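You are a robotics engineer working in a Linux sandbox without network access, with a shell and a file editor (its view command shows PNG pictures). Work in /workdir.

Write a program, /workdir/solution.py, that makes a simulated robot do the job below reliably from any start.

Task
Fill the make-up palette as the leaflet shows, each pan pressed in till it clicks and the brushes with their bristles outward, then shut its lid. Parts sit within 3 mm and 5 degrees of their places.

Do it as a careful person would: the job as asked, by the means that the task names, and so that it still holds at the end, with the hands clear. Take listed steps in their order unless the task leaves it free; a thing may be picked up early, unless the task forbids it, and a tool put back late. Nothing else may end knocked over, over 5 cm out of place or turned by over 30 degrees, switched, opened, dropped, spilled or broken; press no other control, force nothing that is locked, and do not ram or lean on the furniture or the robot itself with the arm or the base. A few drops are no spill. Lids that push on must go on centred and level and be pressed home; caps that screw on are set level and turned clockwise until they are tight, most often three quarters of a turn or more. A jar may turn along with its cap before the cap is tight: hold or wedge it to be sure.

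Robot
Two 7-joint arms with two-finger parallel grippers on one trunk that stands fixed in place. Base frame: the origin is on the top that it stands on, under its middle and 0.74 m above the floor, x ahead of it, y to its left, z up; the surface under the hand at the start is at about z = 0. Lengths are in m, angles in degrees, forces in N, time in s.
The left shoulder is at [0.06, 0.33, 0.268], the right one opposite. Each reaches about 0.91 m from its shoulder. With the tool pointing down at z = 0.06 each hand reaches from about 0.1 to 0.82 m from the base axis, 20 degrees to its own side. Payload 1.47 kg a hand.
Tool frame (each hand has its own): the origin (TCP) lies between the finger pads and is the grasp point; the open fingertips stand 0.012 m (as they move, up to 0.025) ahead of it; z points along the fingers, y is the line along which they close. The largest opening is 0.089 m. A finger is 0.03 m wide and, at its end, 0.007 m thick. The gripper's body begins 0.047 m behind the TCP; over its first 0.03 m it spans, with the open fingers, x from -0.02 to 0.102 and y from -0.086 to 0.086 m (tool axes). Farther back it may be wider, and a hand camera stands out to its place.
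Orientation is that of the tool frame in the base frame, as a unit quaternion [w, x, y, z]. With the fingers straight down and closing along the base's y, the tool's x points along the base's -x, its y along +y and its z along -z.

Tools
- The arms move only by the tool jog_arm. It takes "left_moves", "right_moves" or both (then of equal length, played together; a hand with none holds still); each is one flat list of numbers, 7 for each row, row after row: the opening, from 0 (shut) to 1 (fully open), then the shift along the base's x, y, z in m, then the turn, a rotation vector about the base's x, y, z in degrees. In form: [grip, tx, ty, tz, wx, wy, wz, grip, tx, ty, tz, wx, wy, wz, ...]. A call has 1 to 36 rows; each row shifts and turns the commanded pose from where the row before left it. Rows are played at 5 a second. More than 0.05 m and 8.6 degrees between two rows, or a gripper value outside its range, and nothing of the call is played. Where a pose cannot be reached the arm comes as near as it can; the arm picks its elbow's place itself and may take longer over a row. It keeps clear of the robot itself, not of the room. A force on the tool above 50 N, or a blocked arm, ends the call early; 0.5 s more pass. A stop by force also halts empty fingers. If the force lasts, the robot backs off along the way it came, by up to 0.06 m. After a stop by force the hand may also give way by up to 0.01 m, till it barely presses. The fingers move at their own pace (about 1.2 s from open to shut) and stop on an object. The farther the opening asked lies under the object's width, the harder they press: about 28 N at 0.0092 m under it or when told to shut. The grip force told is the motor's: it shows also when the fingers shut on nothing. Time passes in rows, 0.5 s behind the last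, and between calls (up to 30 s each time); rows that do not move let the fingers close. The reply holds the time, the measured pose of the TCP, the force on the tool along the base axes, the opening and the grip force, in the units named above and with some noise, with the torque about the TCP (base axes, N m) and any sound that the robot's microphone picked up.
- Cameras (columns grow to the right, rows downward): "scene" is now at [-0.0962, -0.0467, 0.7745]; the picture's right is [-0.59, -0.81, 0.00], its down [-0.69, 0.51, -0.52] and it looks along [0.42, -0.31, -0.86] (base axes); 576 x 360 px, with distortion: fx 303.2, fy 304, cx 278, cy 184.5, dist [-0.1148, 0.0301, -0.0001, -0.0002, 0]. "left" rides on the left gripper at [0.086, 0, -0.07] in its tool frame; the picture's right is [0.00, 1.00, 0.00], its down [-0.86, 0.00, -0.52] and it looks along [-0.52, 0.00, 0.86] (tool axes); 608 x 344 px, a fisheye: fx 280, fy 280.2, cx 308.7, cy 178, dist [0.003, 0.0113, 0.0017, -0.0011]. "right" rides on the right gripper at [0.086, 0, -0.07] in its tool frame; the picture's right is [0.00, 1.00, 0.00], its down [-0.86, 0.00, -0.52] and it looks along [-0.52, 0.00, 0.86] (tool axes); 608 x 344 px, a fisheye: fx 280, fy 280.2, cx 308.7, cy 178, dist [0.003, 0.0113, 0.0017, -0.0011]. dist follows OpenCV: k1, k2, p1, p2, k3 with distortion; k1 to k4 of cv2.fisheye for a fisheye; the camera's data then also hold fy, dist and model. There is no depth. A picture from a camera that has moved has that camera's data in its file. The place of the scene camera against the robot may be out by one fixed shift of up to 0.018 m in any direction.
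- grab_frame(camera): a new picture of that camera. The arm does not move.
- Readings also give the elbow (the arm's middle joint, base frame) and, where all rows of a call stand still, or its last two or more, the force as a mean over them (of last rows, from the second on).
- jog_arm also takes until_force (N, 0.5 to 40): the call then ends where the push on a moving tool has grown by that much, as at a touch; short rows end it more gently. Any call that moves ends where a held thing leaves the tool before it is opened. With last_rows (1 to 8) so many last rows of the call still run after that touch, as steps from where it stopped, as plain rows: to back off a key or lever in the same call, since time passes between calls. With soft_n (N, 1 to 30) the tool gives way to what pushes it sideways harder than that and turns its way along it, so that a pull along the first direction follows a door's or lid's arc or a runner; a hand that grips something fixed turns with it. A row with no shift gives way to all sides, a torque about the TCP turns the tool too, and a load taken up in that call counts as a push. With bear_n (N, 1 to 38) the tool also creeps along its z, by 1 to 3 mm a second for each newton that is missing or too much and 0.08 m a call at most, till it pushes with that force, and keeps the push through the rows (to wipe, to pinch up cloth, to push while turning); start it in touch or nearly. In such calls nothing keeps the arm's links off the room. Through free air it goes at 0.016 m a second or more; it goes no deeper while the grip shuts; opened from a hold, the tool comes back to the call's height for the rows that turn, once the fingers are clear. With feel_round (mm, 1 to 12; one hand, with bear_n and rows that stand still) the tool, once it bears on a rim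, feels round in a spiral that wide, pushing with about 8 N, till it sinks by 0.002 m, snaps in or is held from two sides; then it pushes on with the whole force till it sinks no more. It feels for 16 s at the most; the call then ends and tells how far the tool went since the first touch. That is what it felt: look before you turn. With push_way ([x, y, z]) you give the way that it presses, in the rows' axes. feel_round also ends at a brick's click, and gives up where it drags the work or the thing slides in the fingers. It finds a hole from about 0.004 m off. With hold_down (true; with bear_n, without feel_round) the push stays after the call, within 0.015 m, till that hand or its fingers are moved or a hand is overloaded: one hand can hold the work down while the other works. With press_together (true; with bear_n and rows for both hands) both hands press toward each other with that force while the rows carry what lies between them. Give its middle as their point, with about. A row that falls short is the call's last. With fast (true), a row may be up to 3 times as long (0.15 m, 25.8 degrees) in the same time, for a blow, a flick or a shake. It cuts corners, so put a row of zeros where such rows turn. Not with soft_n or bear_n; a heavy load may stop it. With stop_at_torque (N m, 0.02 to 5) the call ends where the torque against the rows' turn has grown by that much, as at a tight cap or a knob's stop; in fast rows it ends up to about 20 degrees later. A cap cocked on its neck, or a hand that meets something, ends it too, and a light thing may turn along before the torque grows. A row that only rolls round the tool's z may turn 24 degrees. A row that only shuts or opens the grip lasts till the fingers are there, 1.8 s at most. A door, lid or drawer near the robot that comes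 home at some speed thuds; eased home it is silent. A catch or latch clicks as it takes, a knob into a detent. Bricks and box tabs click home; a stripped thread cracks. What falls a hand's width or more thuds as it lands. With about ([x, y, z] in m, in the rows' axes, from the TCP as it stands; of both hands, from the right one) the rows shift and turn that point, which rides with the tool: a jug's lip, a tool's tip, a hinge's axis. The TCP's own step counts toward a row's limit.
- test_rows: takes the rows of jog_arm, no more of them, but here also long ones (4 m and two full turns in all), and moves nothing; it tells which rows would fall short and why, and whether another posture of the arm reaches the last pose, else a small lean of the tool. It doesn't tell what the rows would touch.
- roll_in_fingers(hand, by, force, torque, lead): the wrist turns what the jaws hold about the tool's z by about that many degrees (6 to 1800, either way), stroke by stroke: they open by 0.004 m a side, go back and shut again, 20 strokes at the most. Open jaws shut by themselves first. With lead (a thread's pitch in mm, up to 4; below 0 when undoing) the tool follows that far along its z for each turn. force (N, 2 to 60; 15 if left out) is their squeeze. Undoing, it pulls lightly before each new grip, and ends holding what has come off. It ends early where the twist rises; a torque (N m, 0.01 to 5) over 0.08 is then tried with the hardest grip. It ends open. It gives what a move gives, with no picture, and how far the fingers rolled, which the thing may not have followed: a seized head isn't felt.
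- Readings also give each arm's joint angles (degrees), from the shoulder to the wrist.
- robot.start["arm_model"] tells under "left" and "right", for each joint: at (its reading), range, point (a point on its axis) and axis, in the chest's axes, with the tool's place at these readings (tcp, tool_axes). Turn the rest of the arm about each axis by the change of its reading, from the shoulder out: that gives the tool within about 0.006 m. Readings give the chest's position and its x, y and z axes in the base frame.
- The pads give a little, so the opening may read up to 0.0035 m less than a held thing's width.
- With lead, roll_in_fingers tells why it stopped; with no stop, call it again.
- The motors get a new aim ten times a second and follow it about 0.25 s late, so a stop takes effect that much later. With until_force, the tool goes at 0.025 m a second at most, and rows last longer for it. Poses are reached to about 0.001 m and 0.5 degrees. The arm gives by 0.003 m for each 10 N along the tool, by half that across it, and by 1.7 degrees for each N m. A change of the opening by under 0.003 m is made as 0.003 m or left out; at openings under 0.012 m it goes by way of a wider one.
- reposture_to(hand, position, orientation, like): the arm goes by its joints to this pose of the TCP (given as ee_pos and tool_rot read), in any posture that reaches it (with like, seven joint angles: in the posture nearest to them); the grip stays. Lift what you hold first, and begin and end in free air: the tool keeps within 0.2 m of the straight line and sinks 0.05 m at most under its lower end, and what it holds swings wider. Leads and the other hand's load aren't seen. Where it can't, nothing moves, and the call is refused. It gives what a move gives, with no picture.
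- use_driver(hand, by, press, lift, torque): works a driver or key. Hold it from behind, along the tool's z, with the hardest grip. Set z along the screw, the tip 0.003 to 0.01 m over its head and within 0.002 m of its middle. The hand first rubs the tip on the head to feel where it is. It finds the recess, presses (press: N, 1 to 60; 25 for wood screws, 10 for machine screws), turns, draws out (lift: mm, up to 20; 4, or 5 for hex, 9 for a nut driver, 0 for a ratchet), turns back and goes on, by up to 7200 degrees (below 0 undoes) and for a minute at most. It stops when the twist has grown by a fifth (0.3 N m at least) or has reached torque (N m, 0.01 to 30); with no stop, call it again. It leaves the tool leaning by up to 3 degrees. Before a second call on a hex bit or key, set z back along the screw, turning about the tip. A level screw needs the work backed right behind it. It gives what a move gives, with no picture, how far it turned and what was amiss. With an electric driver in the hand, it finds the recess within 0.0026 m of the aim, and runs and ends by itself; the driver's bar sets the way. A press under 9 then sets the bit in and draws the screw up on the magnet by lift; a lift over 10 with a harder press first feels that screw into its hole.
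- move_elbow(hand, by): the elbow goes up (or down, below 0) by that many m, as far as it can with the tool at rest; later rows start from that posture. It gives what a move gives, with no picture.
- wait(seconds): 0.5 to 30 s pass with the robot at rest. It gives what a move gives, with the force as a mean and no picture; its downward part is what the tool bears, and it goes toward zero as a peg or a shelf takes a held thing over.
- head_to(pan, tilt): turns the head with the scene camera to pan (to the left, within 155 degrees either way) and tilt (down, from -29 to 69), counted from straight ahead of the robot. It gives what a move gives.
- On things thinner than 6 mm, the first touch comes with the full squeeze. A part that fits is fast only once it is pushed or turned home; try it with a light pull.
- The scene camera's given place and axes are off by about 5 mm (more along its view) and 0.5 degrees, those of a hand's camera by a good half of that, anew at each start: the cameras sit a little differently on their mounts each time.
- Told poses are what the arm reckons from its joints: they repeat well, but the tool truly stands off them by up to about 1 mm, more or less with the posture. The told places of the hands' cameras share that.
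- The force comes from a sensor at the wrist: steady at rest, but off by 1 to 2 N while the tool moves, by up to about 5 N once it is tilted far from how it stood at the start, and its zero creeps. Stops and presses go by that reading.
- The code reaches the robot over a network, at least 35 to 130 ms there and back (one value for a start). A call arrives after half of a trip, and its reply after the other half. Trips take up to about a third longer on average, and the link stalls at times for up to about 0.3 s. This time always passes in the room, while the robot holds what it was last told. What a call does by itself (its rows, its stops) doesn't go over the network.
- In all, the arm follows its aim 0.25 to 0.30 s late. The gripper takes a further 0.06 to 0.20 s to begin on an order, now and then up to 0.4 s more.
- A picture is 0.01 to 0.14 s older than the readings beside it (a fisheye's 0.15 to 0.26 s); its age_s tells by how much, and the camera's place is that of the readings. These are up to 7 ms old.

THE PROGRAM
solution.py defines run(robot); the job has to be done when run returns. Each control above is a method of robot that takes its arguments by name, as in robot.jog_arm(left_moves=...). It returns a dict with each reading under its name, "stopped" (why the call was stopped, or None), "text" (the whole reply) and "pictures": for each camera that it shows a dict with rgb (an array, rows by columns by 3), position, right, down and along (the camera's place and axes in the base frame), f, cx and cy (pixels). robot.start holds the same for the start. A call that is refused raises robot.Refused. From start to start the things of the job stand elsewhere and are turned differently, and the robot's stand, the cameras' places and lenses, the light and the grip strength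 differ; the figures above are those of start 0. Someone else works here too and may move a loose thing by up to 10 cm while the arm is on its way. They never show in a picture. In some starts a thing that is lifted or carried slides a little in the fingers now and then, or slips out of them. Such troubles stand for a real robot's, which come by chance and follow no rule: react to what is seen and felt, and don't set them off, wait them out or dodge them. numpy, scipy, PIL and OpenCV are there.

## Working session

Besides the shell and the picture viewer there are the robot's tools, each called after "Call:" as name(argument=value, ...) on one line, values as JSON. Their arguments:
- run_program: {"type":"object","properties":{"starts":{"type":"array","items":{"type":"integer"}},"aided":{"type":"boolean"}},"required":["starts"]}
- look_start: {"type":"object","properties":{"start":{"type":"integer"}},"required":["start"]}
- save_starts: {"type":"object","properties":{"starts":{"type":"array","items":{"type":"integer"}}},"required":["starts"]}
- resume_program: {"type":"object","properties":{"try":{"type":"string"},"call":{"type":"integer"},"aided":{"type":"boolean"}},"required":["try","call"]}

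Start 0 reads:
clock: 0.0
left_ee_pos: [0.4628, -0.0105, 0.3229]
left_tool_rot: [0.0, 0.0, 1.0, 0.0]
left_force: [0.0, 0.0, 0.0]
left_moment: [0.0, 0.0, 0.0]
left_width: 0.0888
left_gripper_force: 0.1
left_joint angles: [30.8, 9.8, 10.5, 89.5, -1.8, 80.9, -138.5]
left_elbow: [0.1419, 0.2701, 0.548]
right_ee_pos: [0.3732, -0.5408, 0.2857]
right_tool_rot: [0.001, 0.001, 1.0, 0.0]
right_force: [0.0, 0.0, 0.0]
right_moment: [0.0, 0.0, 0.0]
right_width: 0.0888
right_gripper_force: 0.1
right_joint angles: [-53.2, -20.5, 16.6, 127.0, 6.1, 72.7, 140.6]
right_elbow: [0.0389, -0.2772, 0.5599]
chest position: [0.0002, 0.0, 0.268]
chest axes: [[1.0, 0.0, 0.0], [0.0, 1.0, 0.0], [0.0, 0.0, 1.0]]
head pan, tilt: [-36.2, 58.9]
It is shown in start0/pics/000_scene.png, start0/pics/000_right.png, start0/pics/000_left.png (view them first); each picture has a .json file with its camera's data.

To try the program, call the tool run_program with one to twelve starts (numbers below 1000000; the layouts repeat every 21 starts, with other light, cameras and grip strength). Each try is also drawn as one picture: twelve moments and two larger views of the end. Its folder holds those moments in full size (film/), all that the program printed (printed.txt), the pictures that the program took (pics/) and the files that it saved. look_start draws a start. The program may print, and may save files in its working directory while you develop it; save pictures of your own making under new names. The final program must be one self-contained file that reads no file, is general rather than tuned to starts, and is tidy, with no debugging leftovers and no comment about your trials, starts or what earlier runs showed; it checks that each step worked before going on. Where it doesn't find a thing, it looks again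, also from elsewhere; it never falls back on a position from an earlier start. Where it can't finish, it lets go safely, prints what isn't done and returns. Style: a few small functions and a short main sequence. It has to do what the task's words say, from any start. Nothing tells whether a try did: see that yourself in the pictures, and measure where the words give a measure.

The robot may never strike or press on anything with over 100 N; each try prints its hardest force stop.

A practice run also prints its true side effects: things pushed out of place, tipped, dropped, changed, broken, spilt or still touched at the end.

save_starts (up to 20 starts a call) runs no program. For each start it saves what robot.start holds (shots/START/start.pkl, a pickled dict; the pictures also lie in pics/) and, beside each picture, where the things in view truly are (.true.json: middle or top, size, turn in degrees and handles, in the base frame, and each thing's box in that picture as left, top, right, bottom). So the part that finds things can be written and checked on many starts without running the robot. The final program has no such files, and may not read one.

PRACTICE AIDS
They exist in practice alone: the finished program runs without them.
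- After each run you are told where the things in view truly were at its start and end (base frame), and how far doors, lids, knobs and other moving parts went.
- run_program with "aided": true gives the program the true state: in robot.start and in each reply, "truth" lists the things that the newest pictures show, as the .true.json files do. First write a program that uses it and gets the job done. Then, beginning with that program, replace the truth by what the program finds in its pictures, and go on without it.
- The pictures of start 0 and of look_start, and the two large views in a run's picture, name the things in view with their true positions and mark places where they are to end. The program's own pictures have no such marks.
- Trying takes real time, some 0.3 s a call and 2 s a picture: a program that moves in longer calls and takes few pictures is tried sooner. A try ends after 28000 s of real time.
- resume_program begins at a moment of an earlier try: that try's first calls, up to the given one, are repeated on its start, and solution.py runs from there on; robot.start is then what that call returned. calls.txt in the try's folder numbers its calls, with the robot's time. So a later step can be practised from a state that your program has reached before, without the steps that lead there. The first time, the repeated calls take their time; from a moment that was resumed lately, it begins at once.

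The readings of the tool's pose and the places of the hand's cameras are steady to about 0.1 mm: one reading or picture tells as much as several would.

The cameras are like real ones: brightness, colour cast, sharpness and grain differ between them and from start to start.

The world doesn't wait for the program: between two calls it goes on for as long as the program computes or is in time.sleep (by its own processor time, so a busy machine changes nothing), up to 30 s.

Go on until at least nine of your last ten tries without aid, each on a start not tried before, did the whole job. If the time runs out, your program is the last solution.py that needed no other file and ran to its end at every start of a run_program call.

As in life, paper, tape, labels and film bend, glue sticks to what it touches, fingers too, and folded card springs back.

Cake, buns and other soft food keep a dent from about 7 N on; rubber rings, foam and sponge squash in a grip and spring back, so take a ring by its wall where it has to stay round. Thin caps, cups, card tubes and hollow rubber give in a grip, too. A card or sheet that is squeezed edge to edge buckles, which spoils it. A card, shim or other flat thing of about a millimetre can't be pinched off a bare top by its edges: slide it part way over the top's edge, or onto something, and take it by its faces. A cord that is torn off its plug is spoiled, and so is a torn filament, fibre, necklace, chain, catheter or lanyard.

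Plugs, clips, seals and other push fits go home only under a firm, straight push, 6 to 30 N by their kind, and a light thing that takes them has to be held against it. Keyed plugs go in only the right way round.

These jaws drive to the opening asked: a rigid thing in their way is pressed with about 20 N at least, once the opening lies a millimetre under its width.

```bash
cd /workdir; ls -laR . | head -50; cat start0/pics/*.json
```

```text
.:
total 16
drwxr-xr-x  4 agent agent 4096 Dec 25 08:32 .
drwxr-xr-x 22 root  root  4096 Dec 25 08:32 ..
drwxr-xr-x  2 agent agent 4096 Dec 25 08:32 pics
drwxr-xr-x  3 agent agent 4096 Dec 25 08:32 start0

./pics:
total 8
drwxr-xr-x 2 agent agent 4096 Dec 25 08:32 .
drwxr-xr-x 4 agent agent 4096 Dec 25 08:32 ..

./start0:
total 12
drwxr-xr-x 3 agent agent 4096 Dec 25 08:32 .
drwxr-xr-x 4 agent agent 4096 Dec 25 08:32 ..
drwxr-xr-x 2 agent agent 4096 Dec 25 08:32 pics

./start0/pics:
total 940
drwxr-xr-x 2 agent agent   4096 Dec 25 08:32 .
drwxr-xr-x 3 agent agent   4096 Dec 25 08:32 ..
-rw-r--r-- 1 agent agent    272 Jan  1  1970 000_left.json
-rw-r--r-- 1 agent agent 330997 Jan  1  1970 000_left.png
-rw-r--r-- 1 agent agent    273 Jan  1  1970 000_right.json
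-rw-r--r-- 1 agent agent 317541 Jan  1  1970 000_right.png
-rw-r--r-- 1 agent agent    280 Jan  1  1970 000_scene.json
-rw-r--r-- 1 agent agent 290693 Jan  1  1970 000_scene.png
{"position": [0.3773, -0.0111, 0.3921], "right": [-0.0002, 1.0, -0.0005], "down": [0.8566, 0.0004, 0.516], "along": [0.5161, -0.0003, -0.8566], "f": 280.0, "cx": 308.7, "cy": 178.0, "fy": 280.2, "dist": [0.003, 0.0113, 0.0017, -0.0011], "model": "fisheye", "age_s": 0.229}{"position": [0.2874, -0.5411, 0.3548], "right": [0.0015, 1.0, -0.0007], "down": [0.8558, -0.0009, 0.5173], "along": [0.5173, -0.0013, -0.8558], "f": 280.0, "cx": 308.7, "cy": 178.0, "fy": 280.2, "dist": [0.003, 0.0113, 0.0017, -0.0011], "model": "fisheye", "age_s": 0.185}{"position": [-0.0962, -0.0467, 0.7745], "right": [-0.5908, -0.8068, 0.0], "down": [-0.6907, 0.5058, -0.5168], "along": [0.417, -0.3053, -0.8561], "f": 303.2, "cx": 278.0, "cy": 184.5, "fy": 304.0, "dist": [-0.1148, 0.0301, -0.0001, -0.0002, 0], "model": "radial", "age_s": 0.044}
```

View /workdir/start0/pics/000_scene.png

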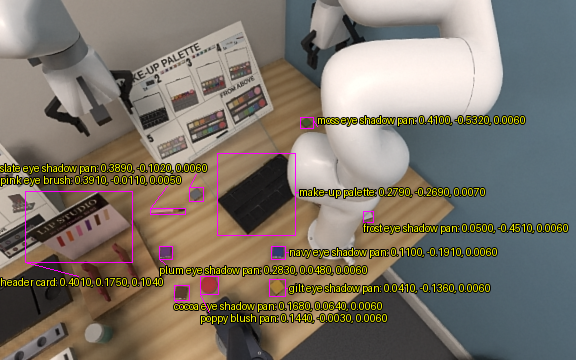

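View /workdir/start0/pics/000_right.png

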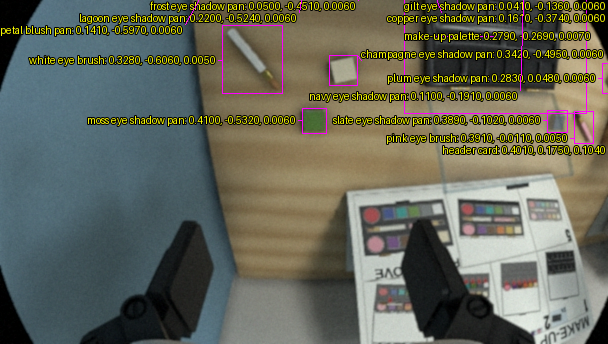

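View /workdir/start0/pics/000_left.png

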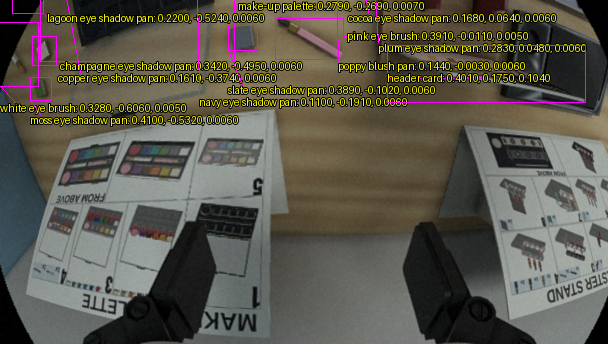

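Call:
save_starts(starts=[0,1,2,3,4,5,6,7,8,9,10,11,12,13,14,15,16,17,18,19])

```text
shots/0: start.pkl, pics/000_scene.true.json, pics/000_right.true.json, pics/000_left.true.json
shots/1: start.pkl, pics/000_scene.true.json, pics/000_right.true.json, pics/000_left.true.json
shots/2: start.pkl, pics/000_scene.true.json, pics/000_right.true.json, pics/000_left.true.json
shots/3: start.pkl, pics/000_scene.true.json, pics/000_right.true.json, pics/000_left.true.json
shots/4: start.pkl, pics/000_scene.true.json, pics/000_right.true.json, pics/000_left.true.json
shots/5: start.pkl, pics/000_scene.true.json, pics/000_right.true.json, pics/000_left.true.json
shots/6: start.pkl, pics/000_scene.true.json, pics/000_right.true.json, pics/000_left.true.json
shots/7: start.pkl, pics/000_scene.true.json, pics/000_right.true.json, pics/000_left.true.json
shots/8: start.pkl, pics/000_scene.true.json, pics/000_right.true.json, pics/000_left.true.json
shots/9: start.pkl, pics/000_scene.true.json, pics/000_right.true.json, pics/000_left.true.json
shots/10: start.pkl, pics/000_scene.true.json, pics/000_right.true.json, pics/000_left.true.json
shots/11: start.pkl, pics/000_scene.true.json, pics/000_right.true.json, pics/000_left.true.json
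shots/12: start.pkl, pics/000_scene.true.json, pics/000_right.true.json, pics/000_left.true.json
shots/13: start.pkl, pics/000_scene.true.json, pics/000_right.true.json, pics/000_left.true.json
shots/14: start.pkl, pics/000_scene.true.json, pics/000_right.true.json, pics/000_left.true.json
shots/15: start.pkl, pics/000_scene.true.json, pics/000_right.true.json, pics/000_left.true.json
shots/16: start.pkl, pics/000_scene.true.json, pics/000_right.true.json, pics/000_left.true.json
shots/17: start.pkl, pics/000_scene.true.json, pics/000_right.true.json, pics/000_left.true.json
shots/18: start.pkl, pics/000_scene.true.json, pics/000_right.true.json, pics/000_left.true.json
shots/19: start.pkl, pics/000_scene.true.json, pics/000_right.true.json, pics/000_left.true.json
```

```bash
cd /workdir; ls -R shots | head -40; nproc; free -g; python3 -c "import cv2,scipy,numpy,sys;print(cv2.__version__,scipy.__version__,numpy.__version__,sys.version)"; pip list 2>/dev/null
```

```text
shots:
0
1
10
11
12
13
14
15
16
17
18
19
2
3
4
5
6
7
8
9

shots/0:
pics
start.pkl

shots/0/pics:
000_left.json
000_left.png
000_left.true.json
000_right.json
000_right.png
000_right.true.json
000_scene.json
000_scene.png
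000_scene.true.json

shots/1:
pics
start.pkl
2
               total        used        free      shared  buff/cache   available
Mem:               3           0           3           0           0           3
Swap:              0           0           0
4.12.0 1.16.1 2.3.5 3.13.15 (main, Aug  5 2026, 12:25:43) [GCC 15.3.0]
```

```bash
cd /workdir; cat shots/0/pics/000_scene.true.json; echo; python3 -c "
import pickle
d=pickle.load(open('shots/0/start.pkl','rb'))
for k,v in d.items():
    if k=='pictures':
        for c,p in v.items(): print(c,{a:(b.shape if a=='rgb' else b) for a,b in p.items()})
    else: print(repr(k),v)
"
python3 -c "
import cv2,numpy as np
ims=[cv2.imread(f'shots/{i}/pics/000_scene.png') for i in range(20)]
for j in range(2):
  s=ims[j*9:j*9+9]
  cv2.imwrite(f'pics/m{j}.png',np.vstack([np.hstack(s[k*3:k*3+3]) for k in range(3)]))
"
```

```text
{"time_s": 0.0, "things": [{"name": "make-up palette", "centre": [0.279, -0.269, 0.007], "size": [0.244, 0.136, 0.013], "yaw": -84.0, "tilt": 0, "foot_top_z": [0.0, 0.013], "box": [217, 153, 295, 235]}, {"name": "pink eye brush", "centre": [0.391, -0.011, 0.005], "size": [0.1, 0.01, 0.01], "yaw": -121.0, "tilt": 0, "foot_top_z": [0.0, 0.01], "box": [150, 208, 185, 214]}, {"name": "white eye brush", "centre": [0.328, -0.606, 0.005], "size": [0.1, 0.01, 0.01], "yaw": 36.0, "tilt": 0, "foot_top_z": [0.0, 0.01]}, {"name": "champagne eye shadow pan", "centre": [0.342, -0.495, 0.006], "size": [0.03, 0.03, 0.012], "yaw": 13.0, "tilt": 0, "foot_top_z": [0.0, 0.012]}, {"name": "gilt eye shadow pan", "centre": [0.041, -0.136, 0.006], "size": [0.03, 0.03, 0.012], "yaw": -178.0, "tilt": 0, "foot_top_z": [0.0, 0.012], "box": [269, 279, 285, 296]}, {"name": "copper eye shadow pan", "centre": [0.161, -0.374, 0.006], "size":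 [0.03, 0.03, 0.012], "yaw": -166.0, "tilt": 0, "foot_top_z": [0.0, 0.012]}, {"name": "cocoa eye shadow pan", "centre": [0.168, 0.064, 0.006], "size": [0.03, 0.03, 0.012], "yaw": 139.0, "tilt": 0, "foot_top_z": [0.0, 0.012], "box": [174, 285, 189, 300]}, {"name": "plum eye shadow pan", "centre": [0.283, 0.048, 0.006], "size": [0.03, 0.03, 0.012], "yaw": 149.0, "tilt": 0, "foot_top_z": [0.0, 0.012], "box": [159, 246, 172, 259]}, {"name": "frost eye shadow pan", "centre": [0.05, -0.451, 0.006], "size": [0.03, 0.03, 0.012], "yaw": -108.0, "tilt": 0, "foot_top_z": [0.0, 0.012], "box": [363, 211, 373, 222]}, {"name": "slate eye shadow pan", "centre": [0.389, -0.102, 0.006], "size": [0.03, 0.03, 0.012], "yaw": 6.0, "tilt": 0, "foot_top_z": [0.0, 0.012], "box": [189, 187, 203, 201]}, {"name": "moss eye shadow pan", "centre": [0.41, -0.532, 0.006], "size": [0.03, 0.03, 0.012], "yaw": -177.0, "tilt": 0, "foot_top_z": [0.0, 0.012], "box": [300, 117, 313, 128]}, {"name": "lagoon eye shadow pan", "centre": [0.22, -0.524, 0.006], "size": [0.03, 0.03, 0.012], "yaw": 28.0, "tilt": 0, "foot_top_z": [0.0, 0.012]}, {"name": "navy eye shadow pan", "centre": [0.11, -0.191, 0.006], "size": [0.03, 0.03, 0.012], "yaw": 138.0, "tilt": 0, "foot_top_z": [0.0, 0.012], "box": [271, 246, 285, 259]}, {"name": "petal blush pan", "centre": [0.141, -0.597, 0.006], "size": [0.042, 0.042, 0.012], "yaw": -133.0, "tilt": 0, "foot_top_z": [0.0, 0.012]}, {"name": "poppy blush pan", "centre": [0.144, -0.003, 0.006], "size": [0.042, 0.042, 0.012], "yaw": -153.0, "tilt": 0, "foot_top_z": [0.0, 0.012], "box": [200, 276, 218, 294]}, {"name": "header card", "centre": [0.401, 0.175, 0.104], "size": [0.17, 0.003, 0.2], "yaw": -90.0, "tilt": 1, "foot_top_z": [0.004, 0.204], "box": [25, 191, 132, 262]}]}
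'stopped' None
'text' clock: 0.0
left_ee_pos: [0.4628, -0.0105, 0.3229]
left_tool_rot: [0.0, 0.0, 1.0, 0.0]
left_force: [0.0, 0.0, 0.0]
left_moment: [0.0, 0.0, 0.0]
left_width: 0.0888
left_gripper_force: 0.1
left_joint angles: [30.8, 9.8, 10.5, 89.5, -1.8, 80.9, -138.5]
left_elbow: [0.1419, 0.2701, 0.548]
right_ee_pos: [0.3732, -0.5408, 0.2857]
right_tool_rot: [0.001, 0.001, 1.0, 0.0]
right_force: [0.0, 0.0, 0.0]
right_moment: [0.0, 0.0, 0.0]
right_width: 0.0888
right_gripper_force: 0.1
right_joint angles: [-53.2, -20.5, 16.6, 127.0, 6.1, 72.7, 140.6]
right_elbow: [0.0389, -0.2772, 0.5599]
chest position: [0.0002, 0.0, 0.268]
chest axes: [[1.0, 0.0, 0.0], [0.0, 1.0, 0.0], [0.0, 0.0, 1.0]]
head pan, tilt: [-36.2, 58.9]
'clock' 0.0
'left_ee_pos' [0.4628, -0.0105, 0.3229]
'left_tool_rot' [0.0, 0.0, 1.0, 0.0]
'left_force' [0.0, 0.0, 0.0]
'left_moment' [0.0, 0.0, 0.0]
'left_width' 0.0888
'left_gripper_force' 0.1
'left_joint angles' [30.8, 9.8, 10.5, 89.5, -1.8, 80.9, -138.5]
'left_elbow' [0.1419, 0.2701, 0.548]
'right_ee_pos' [0.3732, -0.5408, 0.2857]
'right_tool_rot' [0.001, 0.001, 1.0, 0.0]
'right_force' [0.0, 0.0, 0.0]
'right_moment' [0.0, 0.0, 0.0]
'right_width' 0.0888
'right_gripper_force' 0.1
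'right_joint angles' [-53.2, -20.5, 16.6, 127.0, 6.1, 72.7, 140.6]
'right_elbow' [0.0389, -0.2772, 0.5599]
'chest position' [0.0002, 0.0, 0.268]
'chest axes' [[1.0, 0.0, 0.0], [0.0, 1.0, 0.0], [0.0, 0.0, 1.0]]
'head pan, tilt' [-36.2, 58.9]
scene {'position': array([-0.0962, -0.0467,  0.7745]), 'right': array([-0.5908, -0.8068,  0.    ]), 'down': array([-0.6907,  0.5058, -0.5168]), 'along': array([ 0.417 , -0.3053, -0.8561]), 'f': 303.2, 'cx': 278.0, 'cy': 184.5, 'fy': 304.0, 'dist': array([-1.148e-01,  3.010e-02, -1.000e-04, -2.000e-04,  0.000e+00]), 'model': 'radial', 'age_s': 0.044, 'rgb': (360, 576, 3)}
right {'position': array([ 0.2874, -0.5411,  0.3548]), 'right': array([ 1.5e-03,  1.0e+00, -7.0e-04]), 'down': array([ 0.8558, -0.0009,  0.5173]), 'along': array([ 0.5173, -0.0013, -0.8558]), 'f': 280.0, 'cx': 308.7, 'cy': 178.0, 'fy': 280.2, 'dist': array([ 0.003 ,  0.0113,  0.0017, -0.0011]), 'model': 'fisheye', 'age_s': 0.185, 'rgb': (344, 608, 3)}
left {'position': array([ 0.3773, -0.0111,  0.3921]), 'right': array([-2.e-04,  1.e+00, -5.e-04]), 'down': array([8.566e-01, 4.000e-04, 5.160e-01]), 'along': array([ 5.161e-01, -3.000e-04, -8.566e-01]), 'f': 280.0, 'cx': 308.7, 'cy': 178.0, 'fy': 280.2, 'dist': array([ 0.003 ,  0.0113,  0.0017, -0.0011]), 'model': 'fisheye', 'age_s': 0.229, 'rgb': (344, 608, 3)}
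'arm_model' {'left': {'at': [30.84, 9.85, 10.53, 89.47, -1.81, 80.9, -138.45], 'range': [[-175.0, 175.0], [-116.0, 118.0], [-175.0, 175.0], [-3.0, 181.0], [-175.0, 175.0], [-95.0, 178.0], [-175.0, 175.0]], 'point': [[0.06, 0.33, 0.0], [0.06, 0.33, 0.0], [0.103, 0.3043, 0.2887], [0.1418, 0.27, 0.2799], [0.4058, 0.0396, 0.3019], [0.4058, 0.0396, 0.3019], [0.4627, -0.0107, 0.2048]], 'axis': [[0.0, 0.0, -1.0], [0.5127, 0.8586, 0.0], [-0.1468, 0.0877, -0.9853], [0.6586, 0.7518, -0.0312], [-0.7393, 0.6543, 0.159], [0.6627, 0.7489, -0.0001], [0.0007, -0.0005, 1.0]], 'slides': [False, False, False, False, False, False, False], 'tcp': [0.4626, -0.0107, 0.055], 'tool_axes': [[-1.0, -0.0007, 0.0007], [-0.0007, 1.0, 0.0005], [-0.0007, 0.0005, -1.0]]}, 'right': {'at': [-53.25, -20.49, 16.62, 127.03, 6.08, 72.73, 140.62], 'range': [[-175.0, 175.0], [-116.0, 118.0], [-175.0, 175.0], [-3.0, 181.0], [-175.0, 175.0], [-95.0, 178.0], [-175.0, 175.0]], 'point': [[0.06, -0.33, 0.0], [0.06, -0.33, 0.0], [-0.0014, -0.2478, 0.2745], [0.0389, -0.2766, 0.2921], [0.3144, -0.4925, 0.2642], [0.3144, -0.4925, 0.2642], [0.3732, -0.5408, 0.1672]], 'axis': [[0.0, 0.0, 1.0], [0.8013, 0.5983, 0.0], [-0.2094, 0.2805, 0.9367], [0.6075, 0.788, -0.1001], [0.7378, -0.6065, -0.2964], [0.6352, 0.7723, 0.001], [0.001, 0.0005, -1.0]], 'slides': [False, False, False, False, False, False, False], 'tcp': [0.3733, -0.5407, 0.0174], 'tool_axes': [[-1.0, 0.001, -0.001], [0.001, 1.0, 0.0005], [0.001, 0.0005, -1.0]]}}
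```

View /workdir/pics/m0.png

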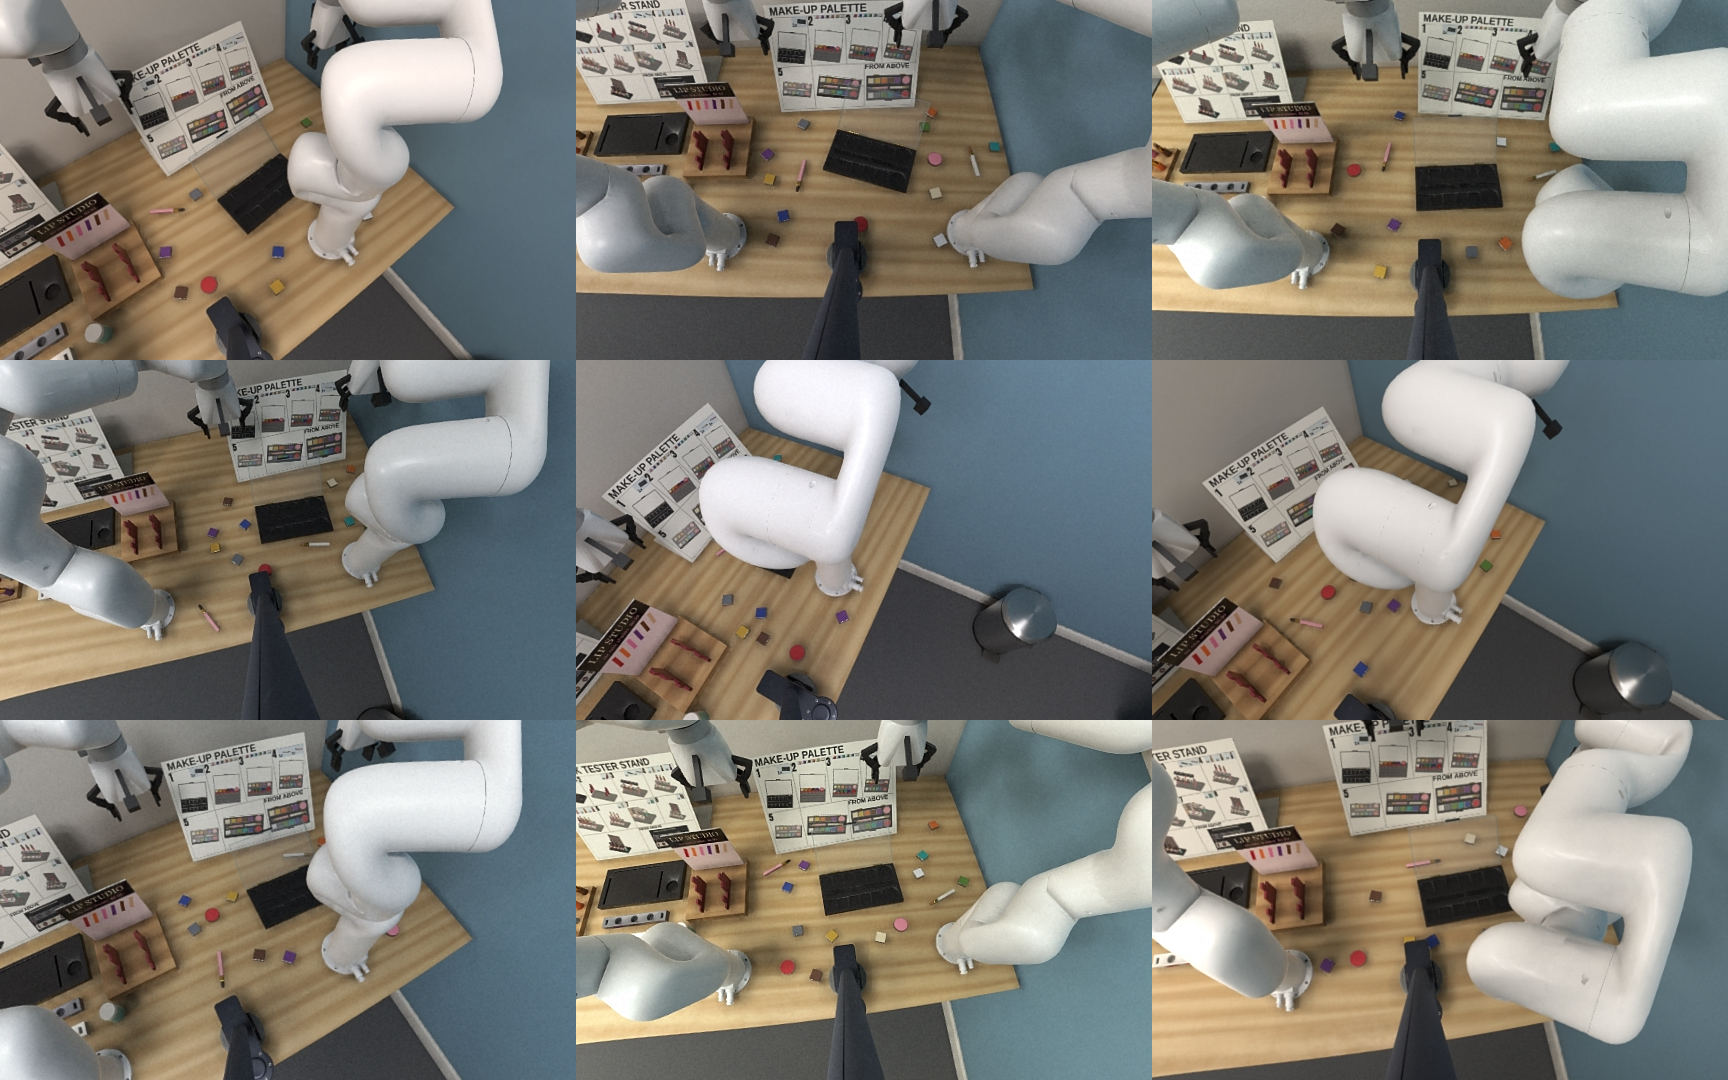

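```bash
cd /workdir; python3 -c "
import json,pickle,numpy as np
for i in range(20):
    T={}
    for c in ['scene','left','right']:
        for t in json.load(open(f'shots/{i}/pics/000_{c}.true.json'))['things']: T[t['name']]=t
    d=pickle.load(open(f'shots/{i}/start.pkl','rb'))
    print('---',i,d['left_ee_pos'],d['right_ee_pos'],d['head pan, tilt'], d['chest position'],d['arm_model']['right']['point'][0],d['arm_model']['left']['point'][0],np.round(d['pictures']['scene']['position'],3))
    print('; '.join(f\"{n.replace(' eye shadow pan','')} {t['centre'][0]},{t['centre'][1]},{t['centre'][2]} y{t['yaw']:.0f}\" for n,t in T.items()))
    if i==0: print({n:t['size'] for n,t in T.items()})
"

```

```text
--- 0 [0.4628, -0.0105, 0.3229] [0.3732, -0.5408, 0.2857] [-36.2, 58.9] [0.0002, 0.0, 0.268] [0.06, -0.33, 0.0] [0.06, 0.33, 0.0] [-0.096 -0.047  0.774]
make-up palette 0.279,-0.269,0.007 y-84; pink eye brush 0.391,-0.011,0.005 y-121; white eye brush 0.328,-0.606,0.005 y36; champagne 0.342,-0.495,0.006 y13; gilt 0.041,-0.136,0.006 y-178; copper 0.161,-0.374,0.006 y-166; cocoa 0.168,0.064,0.006 y139; plum 0.283,0.048,0.006 y149; frost 0.05,-0.451,0.006 y-108; slate 0.389,-0.102,0.006 y6; moss 0.41,-0.532,0.006 y-177; lagoon 0.22,-0.524,0.006 y28; navy 0.11,-0.191,0.006 y138; petal blush pan 0.141,-0.597,0.006 y-133; poppy blush pan 0.144,-0.003,0.006 y-153; header card 0.401,0.175,0.104 y-90
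{'make-up palette': [0.244, 0.136, 0.013], 'pink eye brush': [0.1, 0.01, 0.01], 'white eye brush': [0.1, 0.01, 0.01], 'champagne eye shadow pan': [0.03, 0.03, 0.012], 'gilt eye shadow pan': [0.03, 0.03, 0.012], 'copper eye shadow pan': [0.03, 0.03, 0.012], 'cocoa eye shadow pan': [0.03, 0.03, 0.012], 'plum eye shadow pan': [0.03, 0.03, 0.012], 'frost eye shadow pan': [0.03, 0.03, 0.012], 'slate eye shadow pan': [0.03, 0.03, 0.012], 'moss eye shadow pan': [0.03, 0.03, 0.012], 'lagoon eye shadow pan': [0.03, 0.03, 0.012], 'navy eye shadow pan': [0.03, 0.03, 0.012], 'petal blush pan': [0.042, 0.042, 0.012], 'poppy blush pan': [0.042, 0.042, 0.012], 'header card': [0.17, 0.003, 0.2]}
--- 1 [0.4735, 0.2423, 0.2408] [0.4306, -0.1692, 0.2981] [-0.9, 68.2] [-0.0001, 0.0, 0.268] [0.06, -0.33, 0.0] [0.06, 0.33, 0.0] [-0.095 -0.001  0.763]
make-up palette 0.278,-0.069,0.007 y-108; pink eye brush 0.233,0.129,0.005 y169; white eye brush 0.273,-0.375,0.005 y6; champagne 0.173,-0.247,0.006 y-168; gilt 0.221,0.218,0.006 y-13; copper 0.442,-0.268,0.006 y-40; cocoa 0.049,0.195,0.006 y-109; plum 0.3,0.231,0.006 y-43; frost 0.042,-0.244,0.006 y26; slate 0.402,0.13,0.006 y61; moss 0.388,-0.241,0.006 y-4; lagoon 0.319,-0.449,0.006 y176; navy 0.114,0.171,0.006 y15; petal blush pan 0.278,-0.258,0.006 y158; poppy blush pan 0.089,-0.035,0.006 y-8; header card 0.401,0.375,0.104 y-90
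--- 2 [0.3789, 0.0992, 0.321] [0.3818, -0.2617, 0.3201] [-1.0, 65.1] [0.0, 0.0002, 0.2682] [0.06, -0.33, 0.0] [0.06, 0.33, 0.0] [-0.09  -0.001  0.766]Traceback (most recent call last):
  File "<string>", line 9, in <module>
    print('; '.join(f"{n.replace(' eye shadow pan','')} {t['centre'][0]},{t['centre'][1]},{t['centre'][2]} y{t['yaw']:.0f}" for n,t in T.items()))
          ~~~~~~~~~^^^^^^^^^^^^^^^^^^^^^^^^^^^^^^^^^^^^^^^^^^^^^^^^^^^^^^^^^^^^^^^^^^^^^^^^^^^^^^^^^^^^^^^^^^^^^^^^^^^^^^^^^^^^^^^^^^^^^^^^^^^^^^
  File "<string>", line 9, in <genexpr>
    print('; '.join(f"{n.replace(' eye shadow pan','')} {t['centre'][0]},{t['centre'][1]},{t['centre'][2]} y{t['yaw']:.0f}" for n,t in T.items()))
                                                                                                             ~^^^^^^^
KeyError: 'yaw'
```

View /workdir/pics/m1.png

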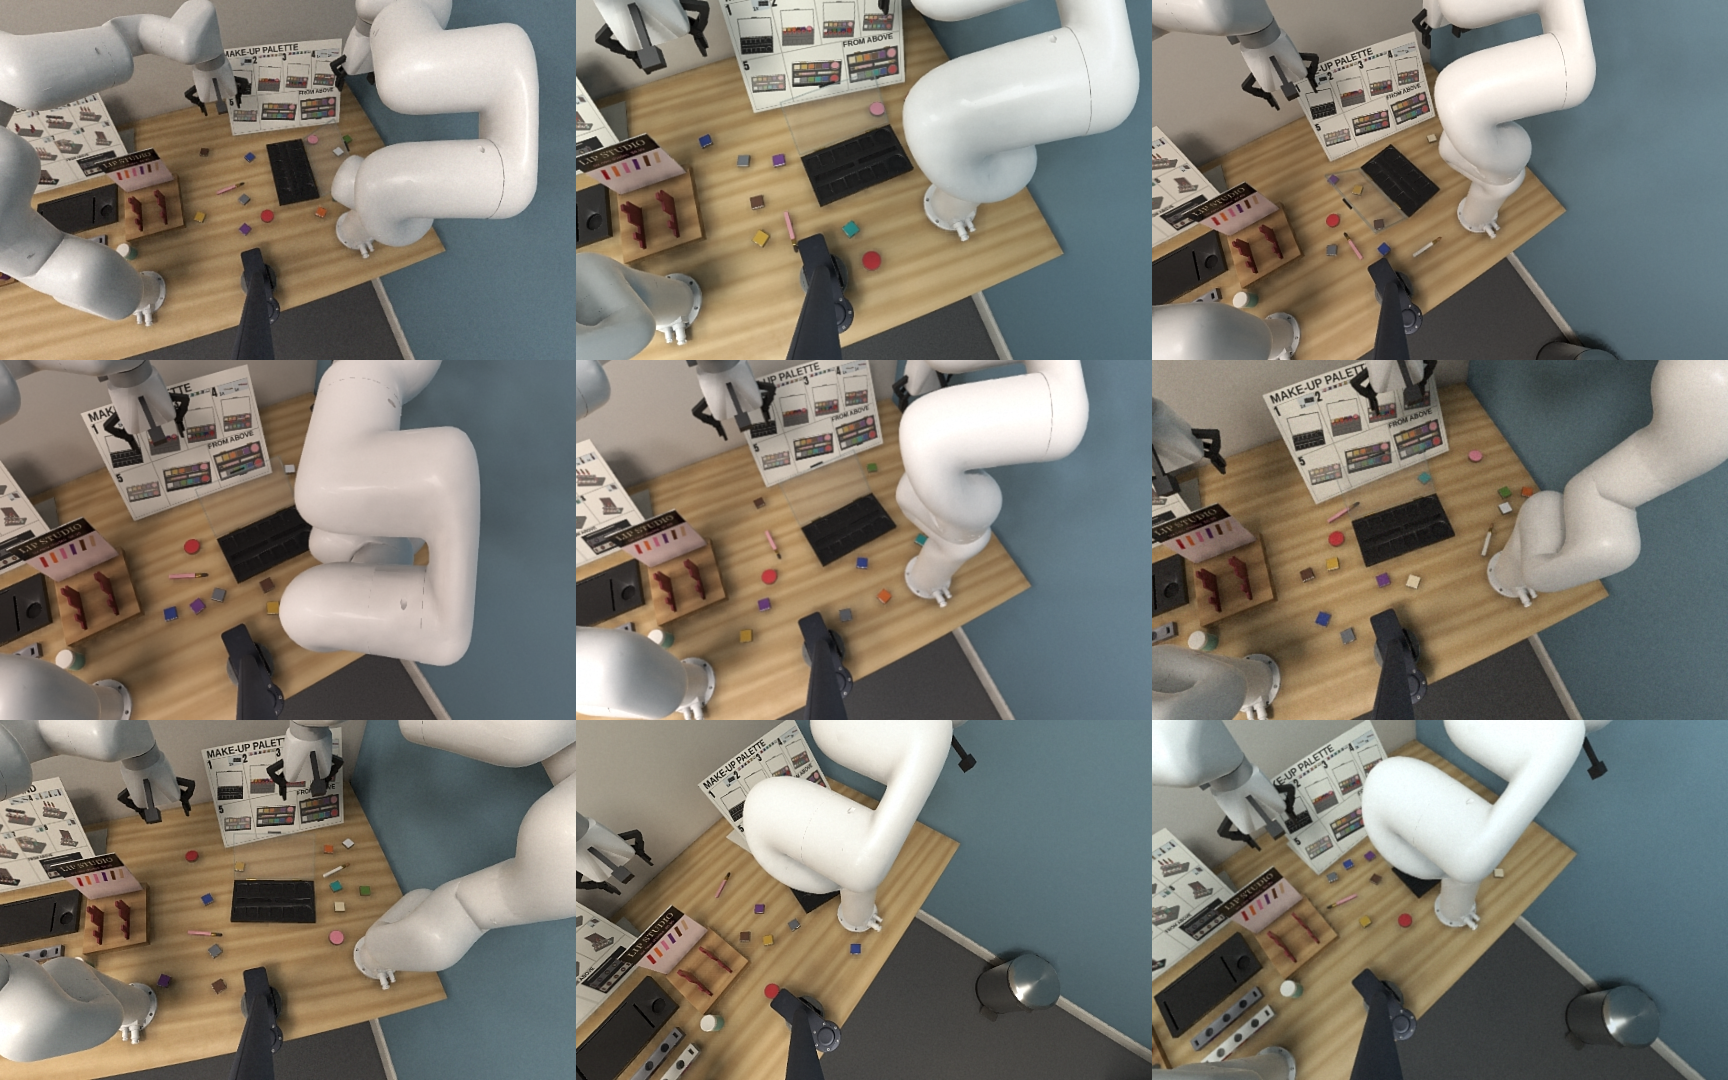

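```bash
cd /workdir; cat > truth.py <<'E'
import json,pickle,numpy as np
def load(i):
    T={}
    for c in ['scene','left','right']:
        for t in json.load(open(f'shots/{i}/pics/000_{c}.true.json'))['things']: T[t['name']]=t
    return T,pickle.load(open(f'shots/{i}/start.pkl','rb'))
E
python3 -c "
from truth import *
for i in range(20):
    T,d=load(i)
    print('---',i,d['left_ee_pos'],d['right_ee_pos'],d['head pan, tilt'],len(T), T['make-up palette']['centre'],T['make-up palette']['yaw'],T.get('header card',{}).get('centre'),[ (n,t['centre']) for n,t in T.items() if 'pan' not in n and 'brush' not in n and n not in('make-up palette','header card')])
"
python3 - <<'E'
import sys; sys.path.insert(0,'/workdir')
from truth import *
import cv2
ims=[]
S=520
for i in range(20):
    T,d=load(i)
    im=np.full((400,600,3),255,np.uint8)
    P=lambda x,y:(int(220-y*S*0.9),int(350-x*S*0.9))
    def rect(c,s,yaw,col,fill=-1):
        a=np.radians(yaw);u=np.array([np.cos(a),np.sin(a)]);v=np.array([-u[1],u[0]])
        pts=[np.array(c[:2])+u*s[0]/2*p+v*s[1]/2*q for p,q in[(1,1),(1,-1),(-1,-1),(-1,1)]]
        cv2.fillPoly(im,[np.array([P(*p) for p in pts])],col)
        return u,v
    for y in(0.33,-0.33): cv2.circle(im,P(0.06,y),int(0.063*S*.9),(150,150,150),-1)
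    cv2.circle(im,P(0,0),int(0.05*S*.9),(90,90,90),-1)
    for n,t in T.items():
        u,v=rect(t['centre'],t['size'],t.get('yaw',0),(0,0,0) if 'pal' in n else (0,0,255) if 'blush' in n else (200,100,0))
        if 'pal' in n:
            c=np.array(t['centre'][:2]);cv2.line(im,P(*(c+v*.075+u*.12)),P(*(c+v*.075-u*.12)),(0,200,0),2)
        else: cv2.putText(im,n[:4],P(t['centre'][0]+.02,t['centre'][1]),0,.4,(0,0,0))
    cv2.putText(im,str(i),(5,25),0,1,(0,0,0));cv2.rectangle(im,(0,0),(599,399),(0,0,0))
    ims.append(im[80:])
cv2.imwrite('/workdir/pics/lay.png',np.vstack([np.hstack(ims[k*4:k*4+4]) for k in range(5)]))
E
```

```text
--- 0 [0.4628, -0.0105, 0.3229] [0.3732, -0.5408, 0.2857] [-36.2, 58.9] 16 [0.279, -0.269, 0.007] -84.0 [0.401, 0.175, 0.104] []
--- 1 [0.4735, 0.2423, 0.2408] [0.4306, -0.1692, 0.2981] [-0.9, 68.2] 16 [0.278, -0.069, 0.007] -108.0 [0.401, 0.375, 0.104] []
--- 2 [0.3789, 0.0992, 0.321] [0.3818, -0.2617, 0.3201] [-1.0, 65.1] 16 [0.251, -0.084, 0.007] -88.0 None [('make-up palette lid', [0.381, -0.08, 0.052])]
--- 3 [0.4626, 0.001, 0.2391] [0.4256, -0.3781, 0.2871] [-14.0, 68.8] 16 [0.254, -0.156, 0.007] -93.0 None [('make-up palette lid', [0.384, -0.164, 0.052])]
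--- 4 [0.4578, -0.0678, 0.2451] [0.0658, -0.6235, 0.3265] [-64.1, 61.1] 16 [0.26, -0.377, 0.007] -85.0 [0.401, 0.075, 0.104] []
--- 5 [0.4627, -0.0122, 0.2705] [0.066, -0.6235, 0.3434] [-55.9, 57.1] 16 [0.265, -0.439, 0.007] -105.0 [0.401, 0.075, 0.104] []
--- 6 [0.537, -0.0011, 0.2723] [0.3911, -0.5078, 0.317] [-28.7, 61.8] 16 [0.282, -0.297, 0.007] -92.0 [0.401, 0.175, 0.104] []
--- 7 [0.4021, 0.2293, 0.316] [0.4292, -0.1741, 0.2922] [-7.5, 67.0] 16 [0.271, -0.073, 0.007] -87.0 [0.401, 0.375, 0.104] []
--- 8 [0.4625, -0.0182, 0.3286] [0.2789, -0.3692, 0.2373] [-8.7, 67.5] 16 [0.207, -0.149, 0.007] -87.0 None [('leaflet', [0.555, -0.054, 0.133])]
--- 9 [0.4626, -0.0264, 0.2374] [0.3747, -0.3893, 0.3078] [-16.7, 62.5] 16 [0.325, -0.204, 0.007] 175.0 None [('make-up palette lid', [0.314, -0.334, 0.052])]
--- 10 [0.3749, 0.1136, 0.3451] [0.4181, -0.3321, 0.2857] [-20.8, 67.7] 16 [0.235, -0.159, 0.007] -87.0 None [('leaflet', [0.544, -0.174, 0.133]), ('make-up palette lid', [0.365, -0.153, 0.052])]
--- 11 [0.4625, -0.026, 0.3301] [0.4411, -0.4329, 0.3396] [-32.6, 63.4] 16 [0.296, -0.185, 0.007] 12.0 None [('leaflet', [0.567, -0.23, 0.133])]
--- 12 [0.4622, -0.0218, 0.274] [0.2836, -0.3657, 0.3061] [-26.8, 63.0] 16 [0.263, -0.176, 0.007] -90.0 None [('leaflet', [0.578, -0.084, 0.133])]
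--- 13 [0.4619, -0.0303, 0.3098] [0.4242, -0.4635, 0.2505] [-25.5, 64.2] 16 [0.286, -0.197, 0.007] -84.0 None [('make-up palette lid', [0.415, -0.185, 0.052])]
--- 14 [0.4031, 0.2277, 0.297] [0.4229, -0.189, 0.2931] [-23.9, 65.8] 16 [0.284, -0.124, 0.007] -92.0 [0.401, 0.325, 0.104] []
--- 15 [0.4429, 0.1367, 0.2641] [0.4193, -0.1936, 0.2835] [-11.9, 63.5] 16 [0.285, -0.089, 0.007] -103.0 None [('make-up palette lid', [0.412, -0.118, 0.052])]
--- 16 [0.4954, -0.0038, 0.271] [0.0664, -0.6233, 0.3149] [-55.3, 65.1] 16 [0.282, -0.341, 0.007] 160.0 [0.401, 0.075, 0.104] []
--- 17 [0.3864, -0.0629, 0.3083] [0.0665, -0.6236, 0.3117] [-43.9, 66.4] 16 [0.221, -0.395, 0.007] -92.0 [0.401, 0.075, 0.104] []
--- 18 [0.4619, 0.0378, 0.2411] [0.3931, -0.4076, 0.3321] [-37.3, 67.9] 16 [0.249, -0.188, 0.007] -88.0 [0.401, 0.275, 0.104] []
--- 19 [0.3904, -0.0318, 0.3333] [0.3336, -0.4468, 0.2879] [-13.5, 66.5] 16 [0.289, -0.177, 0.007] -101.0 None [('leaflet', [0.576, -0.097, 0.133])]Traceback (most recent call last):
  File "<stdin>", line 18, in <module>
KeyError: 'size'
```

View /workdir/pics/lay.png

```text
The path /workdir/pics/lay.png does not exist. Please provide a valid path.
```

```bash
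cd /workdir; python3 -c "
from truth import *
for i in (2,8,9,10):
    T,d=load(i)
    for n,t in T.items():
        if 'pan' not in n and 'brush' not in n: print(i,t)
"
cat > lay.py <<'E'
import sys; sys.path.insert(0,'/workdir')
from truth import *
import cv2
ims=[]
S=520
for i in range(20):
    T,d=load(i)
    im=np.full((400,600,3),255,np.uint8)
    P=lambda x,y:(int(220-y*S*0.9),int(370-x*S*0.9))
    def rect(c,s,yaw,col,fill=-1):
        a=np.radians(yaw);u=np.array([np.cos(a),np.sin(a)]);v=np.array([-u[1],u[0]])
        pts=[np.array(c[:2])+u*s[0]/2*p+v*s[1]/2*q for p,q in[(1,1),(1,-1),(-1,-1),(-1,1)]]
        cv2.fillPoly(im,[np.array([P(*p) for p in pts])],col)
        return u,v
    for y in(0.33,-0.33): cv2.circle(im,P(0.06,y),int(0.063*S*.9),(150,150,150),-1)
    cv2.circle(im,P(0,0),int(0.05*S*.9),(90,90,90),-1)
    for n,t in T.items():
        if 'lid' in n or 'size' not in t: continue
        u,v=rect(t['centre'],t['size'],t.get('yaw',0),(0,0,0) if 'pal' in n else (0,0,255) if 'blush' in n else (200,100,0))
        if 'pal' in n:
            c=np.array(t['centre'][:2]);cv2.line(im,P(*(c+v*.19+u*.12)),P(*(c+v*.19-u*.12)),(0,200,0),2)
        else: cv2.putText(im,n[:4],P(t['centre'][0]+.02,t['centre'][1]),0,.4,(0,0,0))
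    cv2.putText(im,str(i),(5,105),0,1,(0,0,0));cv2.rectangle(im,(0,80),(599,399),(0,0,0))
    ims.append(im[80:])
cv2.imwrite('/workdir/pics/lay.png',np.vstack([np.hstack(ims[k*4:k*4+4]) for k in range(5)]))
E
python3 lay.py
```

```text
2 {'name': 'make-up palette', 'centre': [0.251, -0.084, 0.007], 'size': [0.244, 0.136, 0.013], 'yaw': -88.0, 'tilt': 0, 'foot_top_z': [0.0, 0.013], 'box': [345, -56, 540, 79]}
2 {'name': 'make-up palette lid', 'centre': [0.381, -0.08, 0.052], 'handles': [[0.436, -0.078, 0.099]], 'moves': 'turns', 'axis': [-0.03, 1.0, 0.0], 'pivot': [0.321, -0.082, 0.013], 'now': 140.0, 'shut_open': [0.0, 140.0], 'box': [353, 47, 526, 161]}
8 {'name': 'make-up palette', 'centre': [0.207, -0.149, 0.007], 'size': [0.244, 0.136, 0.013], 'yaw': -87.0, 'tilt': 0, 'foot_top_z': [0.0, 0.013], 'box': [384, -27, 589, 133]}
8 {'name': 'leaflet', 'centre': [0.555, -0.054, 0.133], 'size': [0.42, 0.193, 0.265], 'yaw': -88.0, 'tilt': 0, 'foot_top_z': [0.0, 0.265], 'box': [351, 203, 633, 440]}
9 {'name': 'make-up palette', 'centre': [0.325, -0.204, 0.007], 'size': [0.244, 0.136, 0.013], 'yaw': 175.0, 'tilt': 0, 'foot_top_z': [0.0, 0.013], 'box': [366, -38, 522, 152]}
9 {'name': 'make-up palette lid', 'centre': [0.314, -0.334, 0.052], 'handles': [[0.309, -0.389, 0.099]], 'moves': 'turns', 'axis': [1.0, -0.09, 0.0], 'pivot': [0.319, -0.274, 0.013], 'now': 140.0, 'shut_open': [0.0, 140.0], 'box': [300, -71, 428, 162]}
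10 {'name': 'make-up palette', 'centre': [0.235, -0.159, 0.007], 'size': [0.244, 0.136, 0.013], 'yaw': -87.0, 'tilt': 0, 'foot_top_z': [0.0, 0.013], 'box': [346, -106, 569, 56]}
10 {'name': 'leaflet', 'centre': [0.544, -0.174, 0.133], 'size': [0.42, 0.193, 0.265], 'yaw': -96.0, 'tilt': 0, 'foot_top_z': [0.0, 0.265], 'box': [241, 103, 597, 383]}
10 {'name': 'make-up palette lid', 'centre': [0.365, -0.153, 0.052], 'handles': [[0.42, -0.15, 0.099]], 'moves': 'turns', 'axis': [-0.05, 1.0, 0.0], 'pivot': [0.305, -0.156, 0.013], 'now': 140.0, 'shut_open': [0.0, 140.0], 'box': [359, 3, 557, 137]}
```

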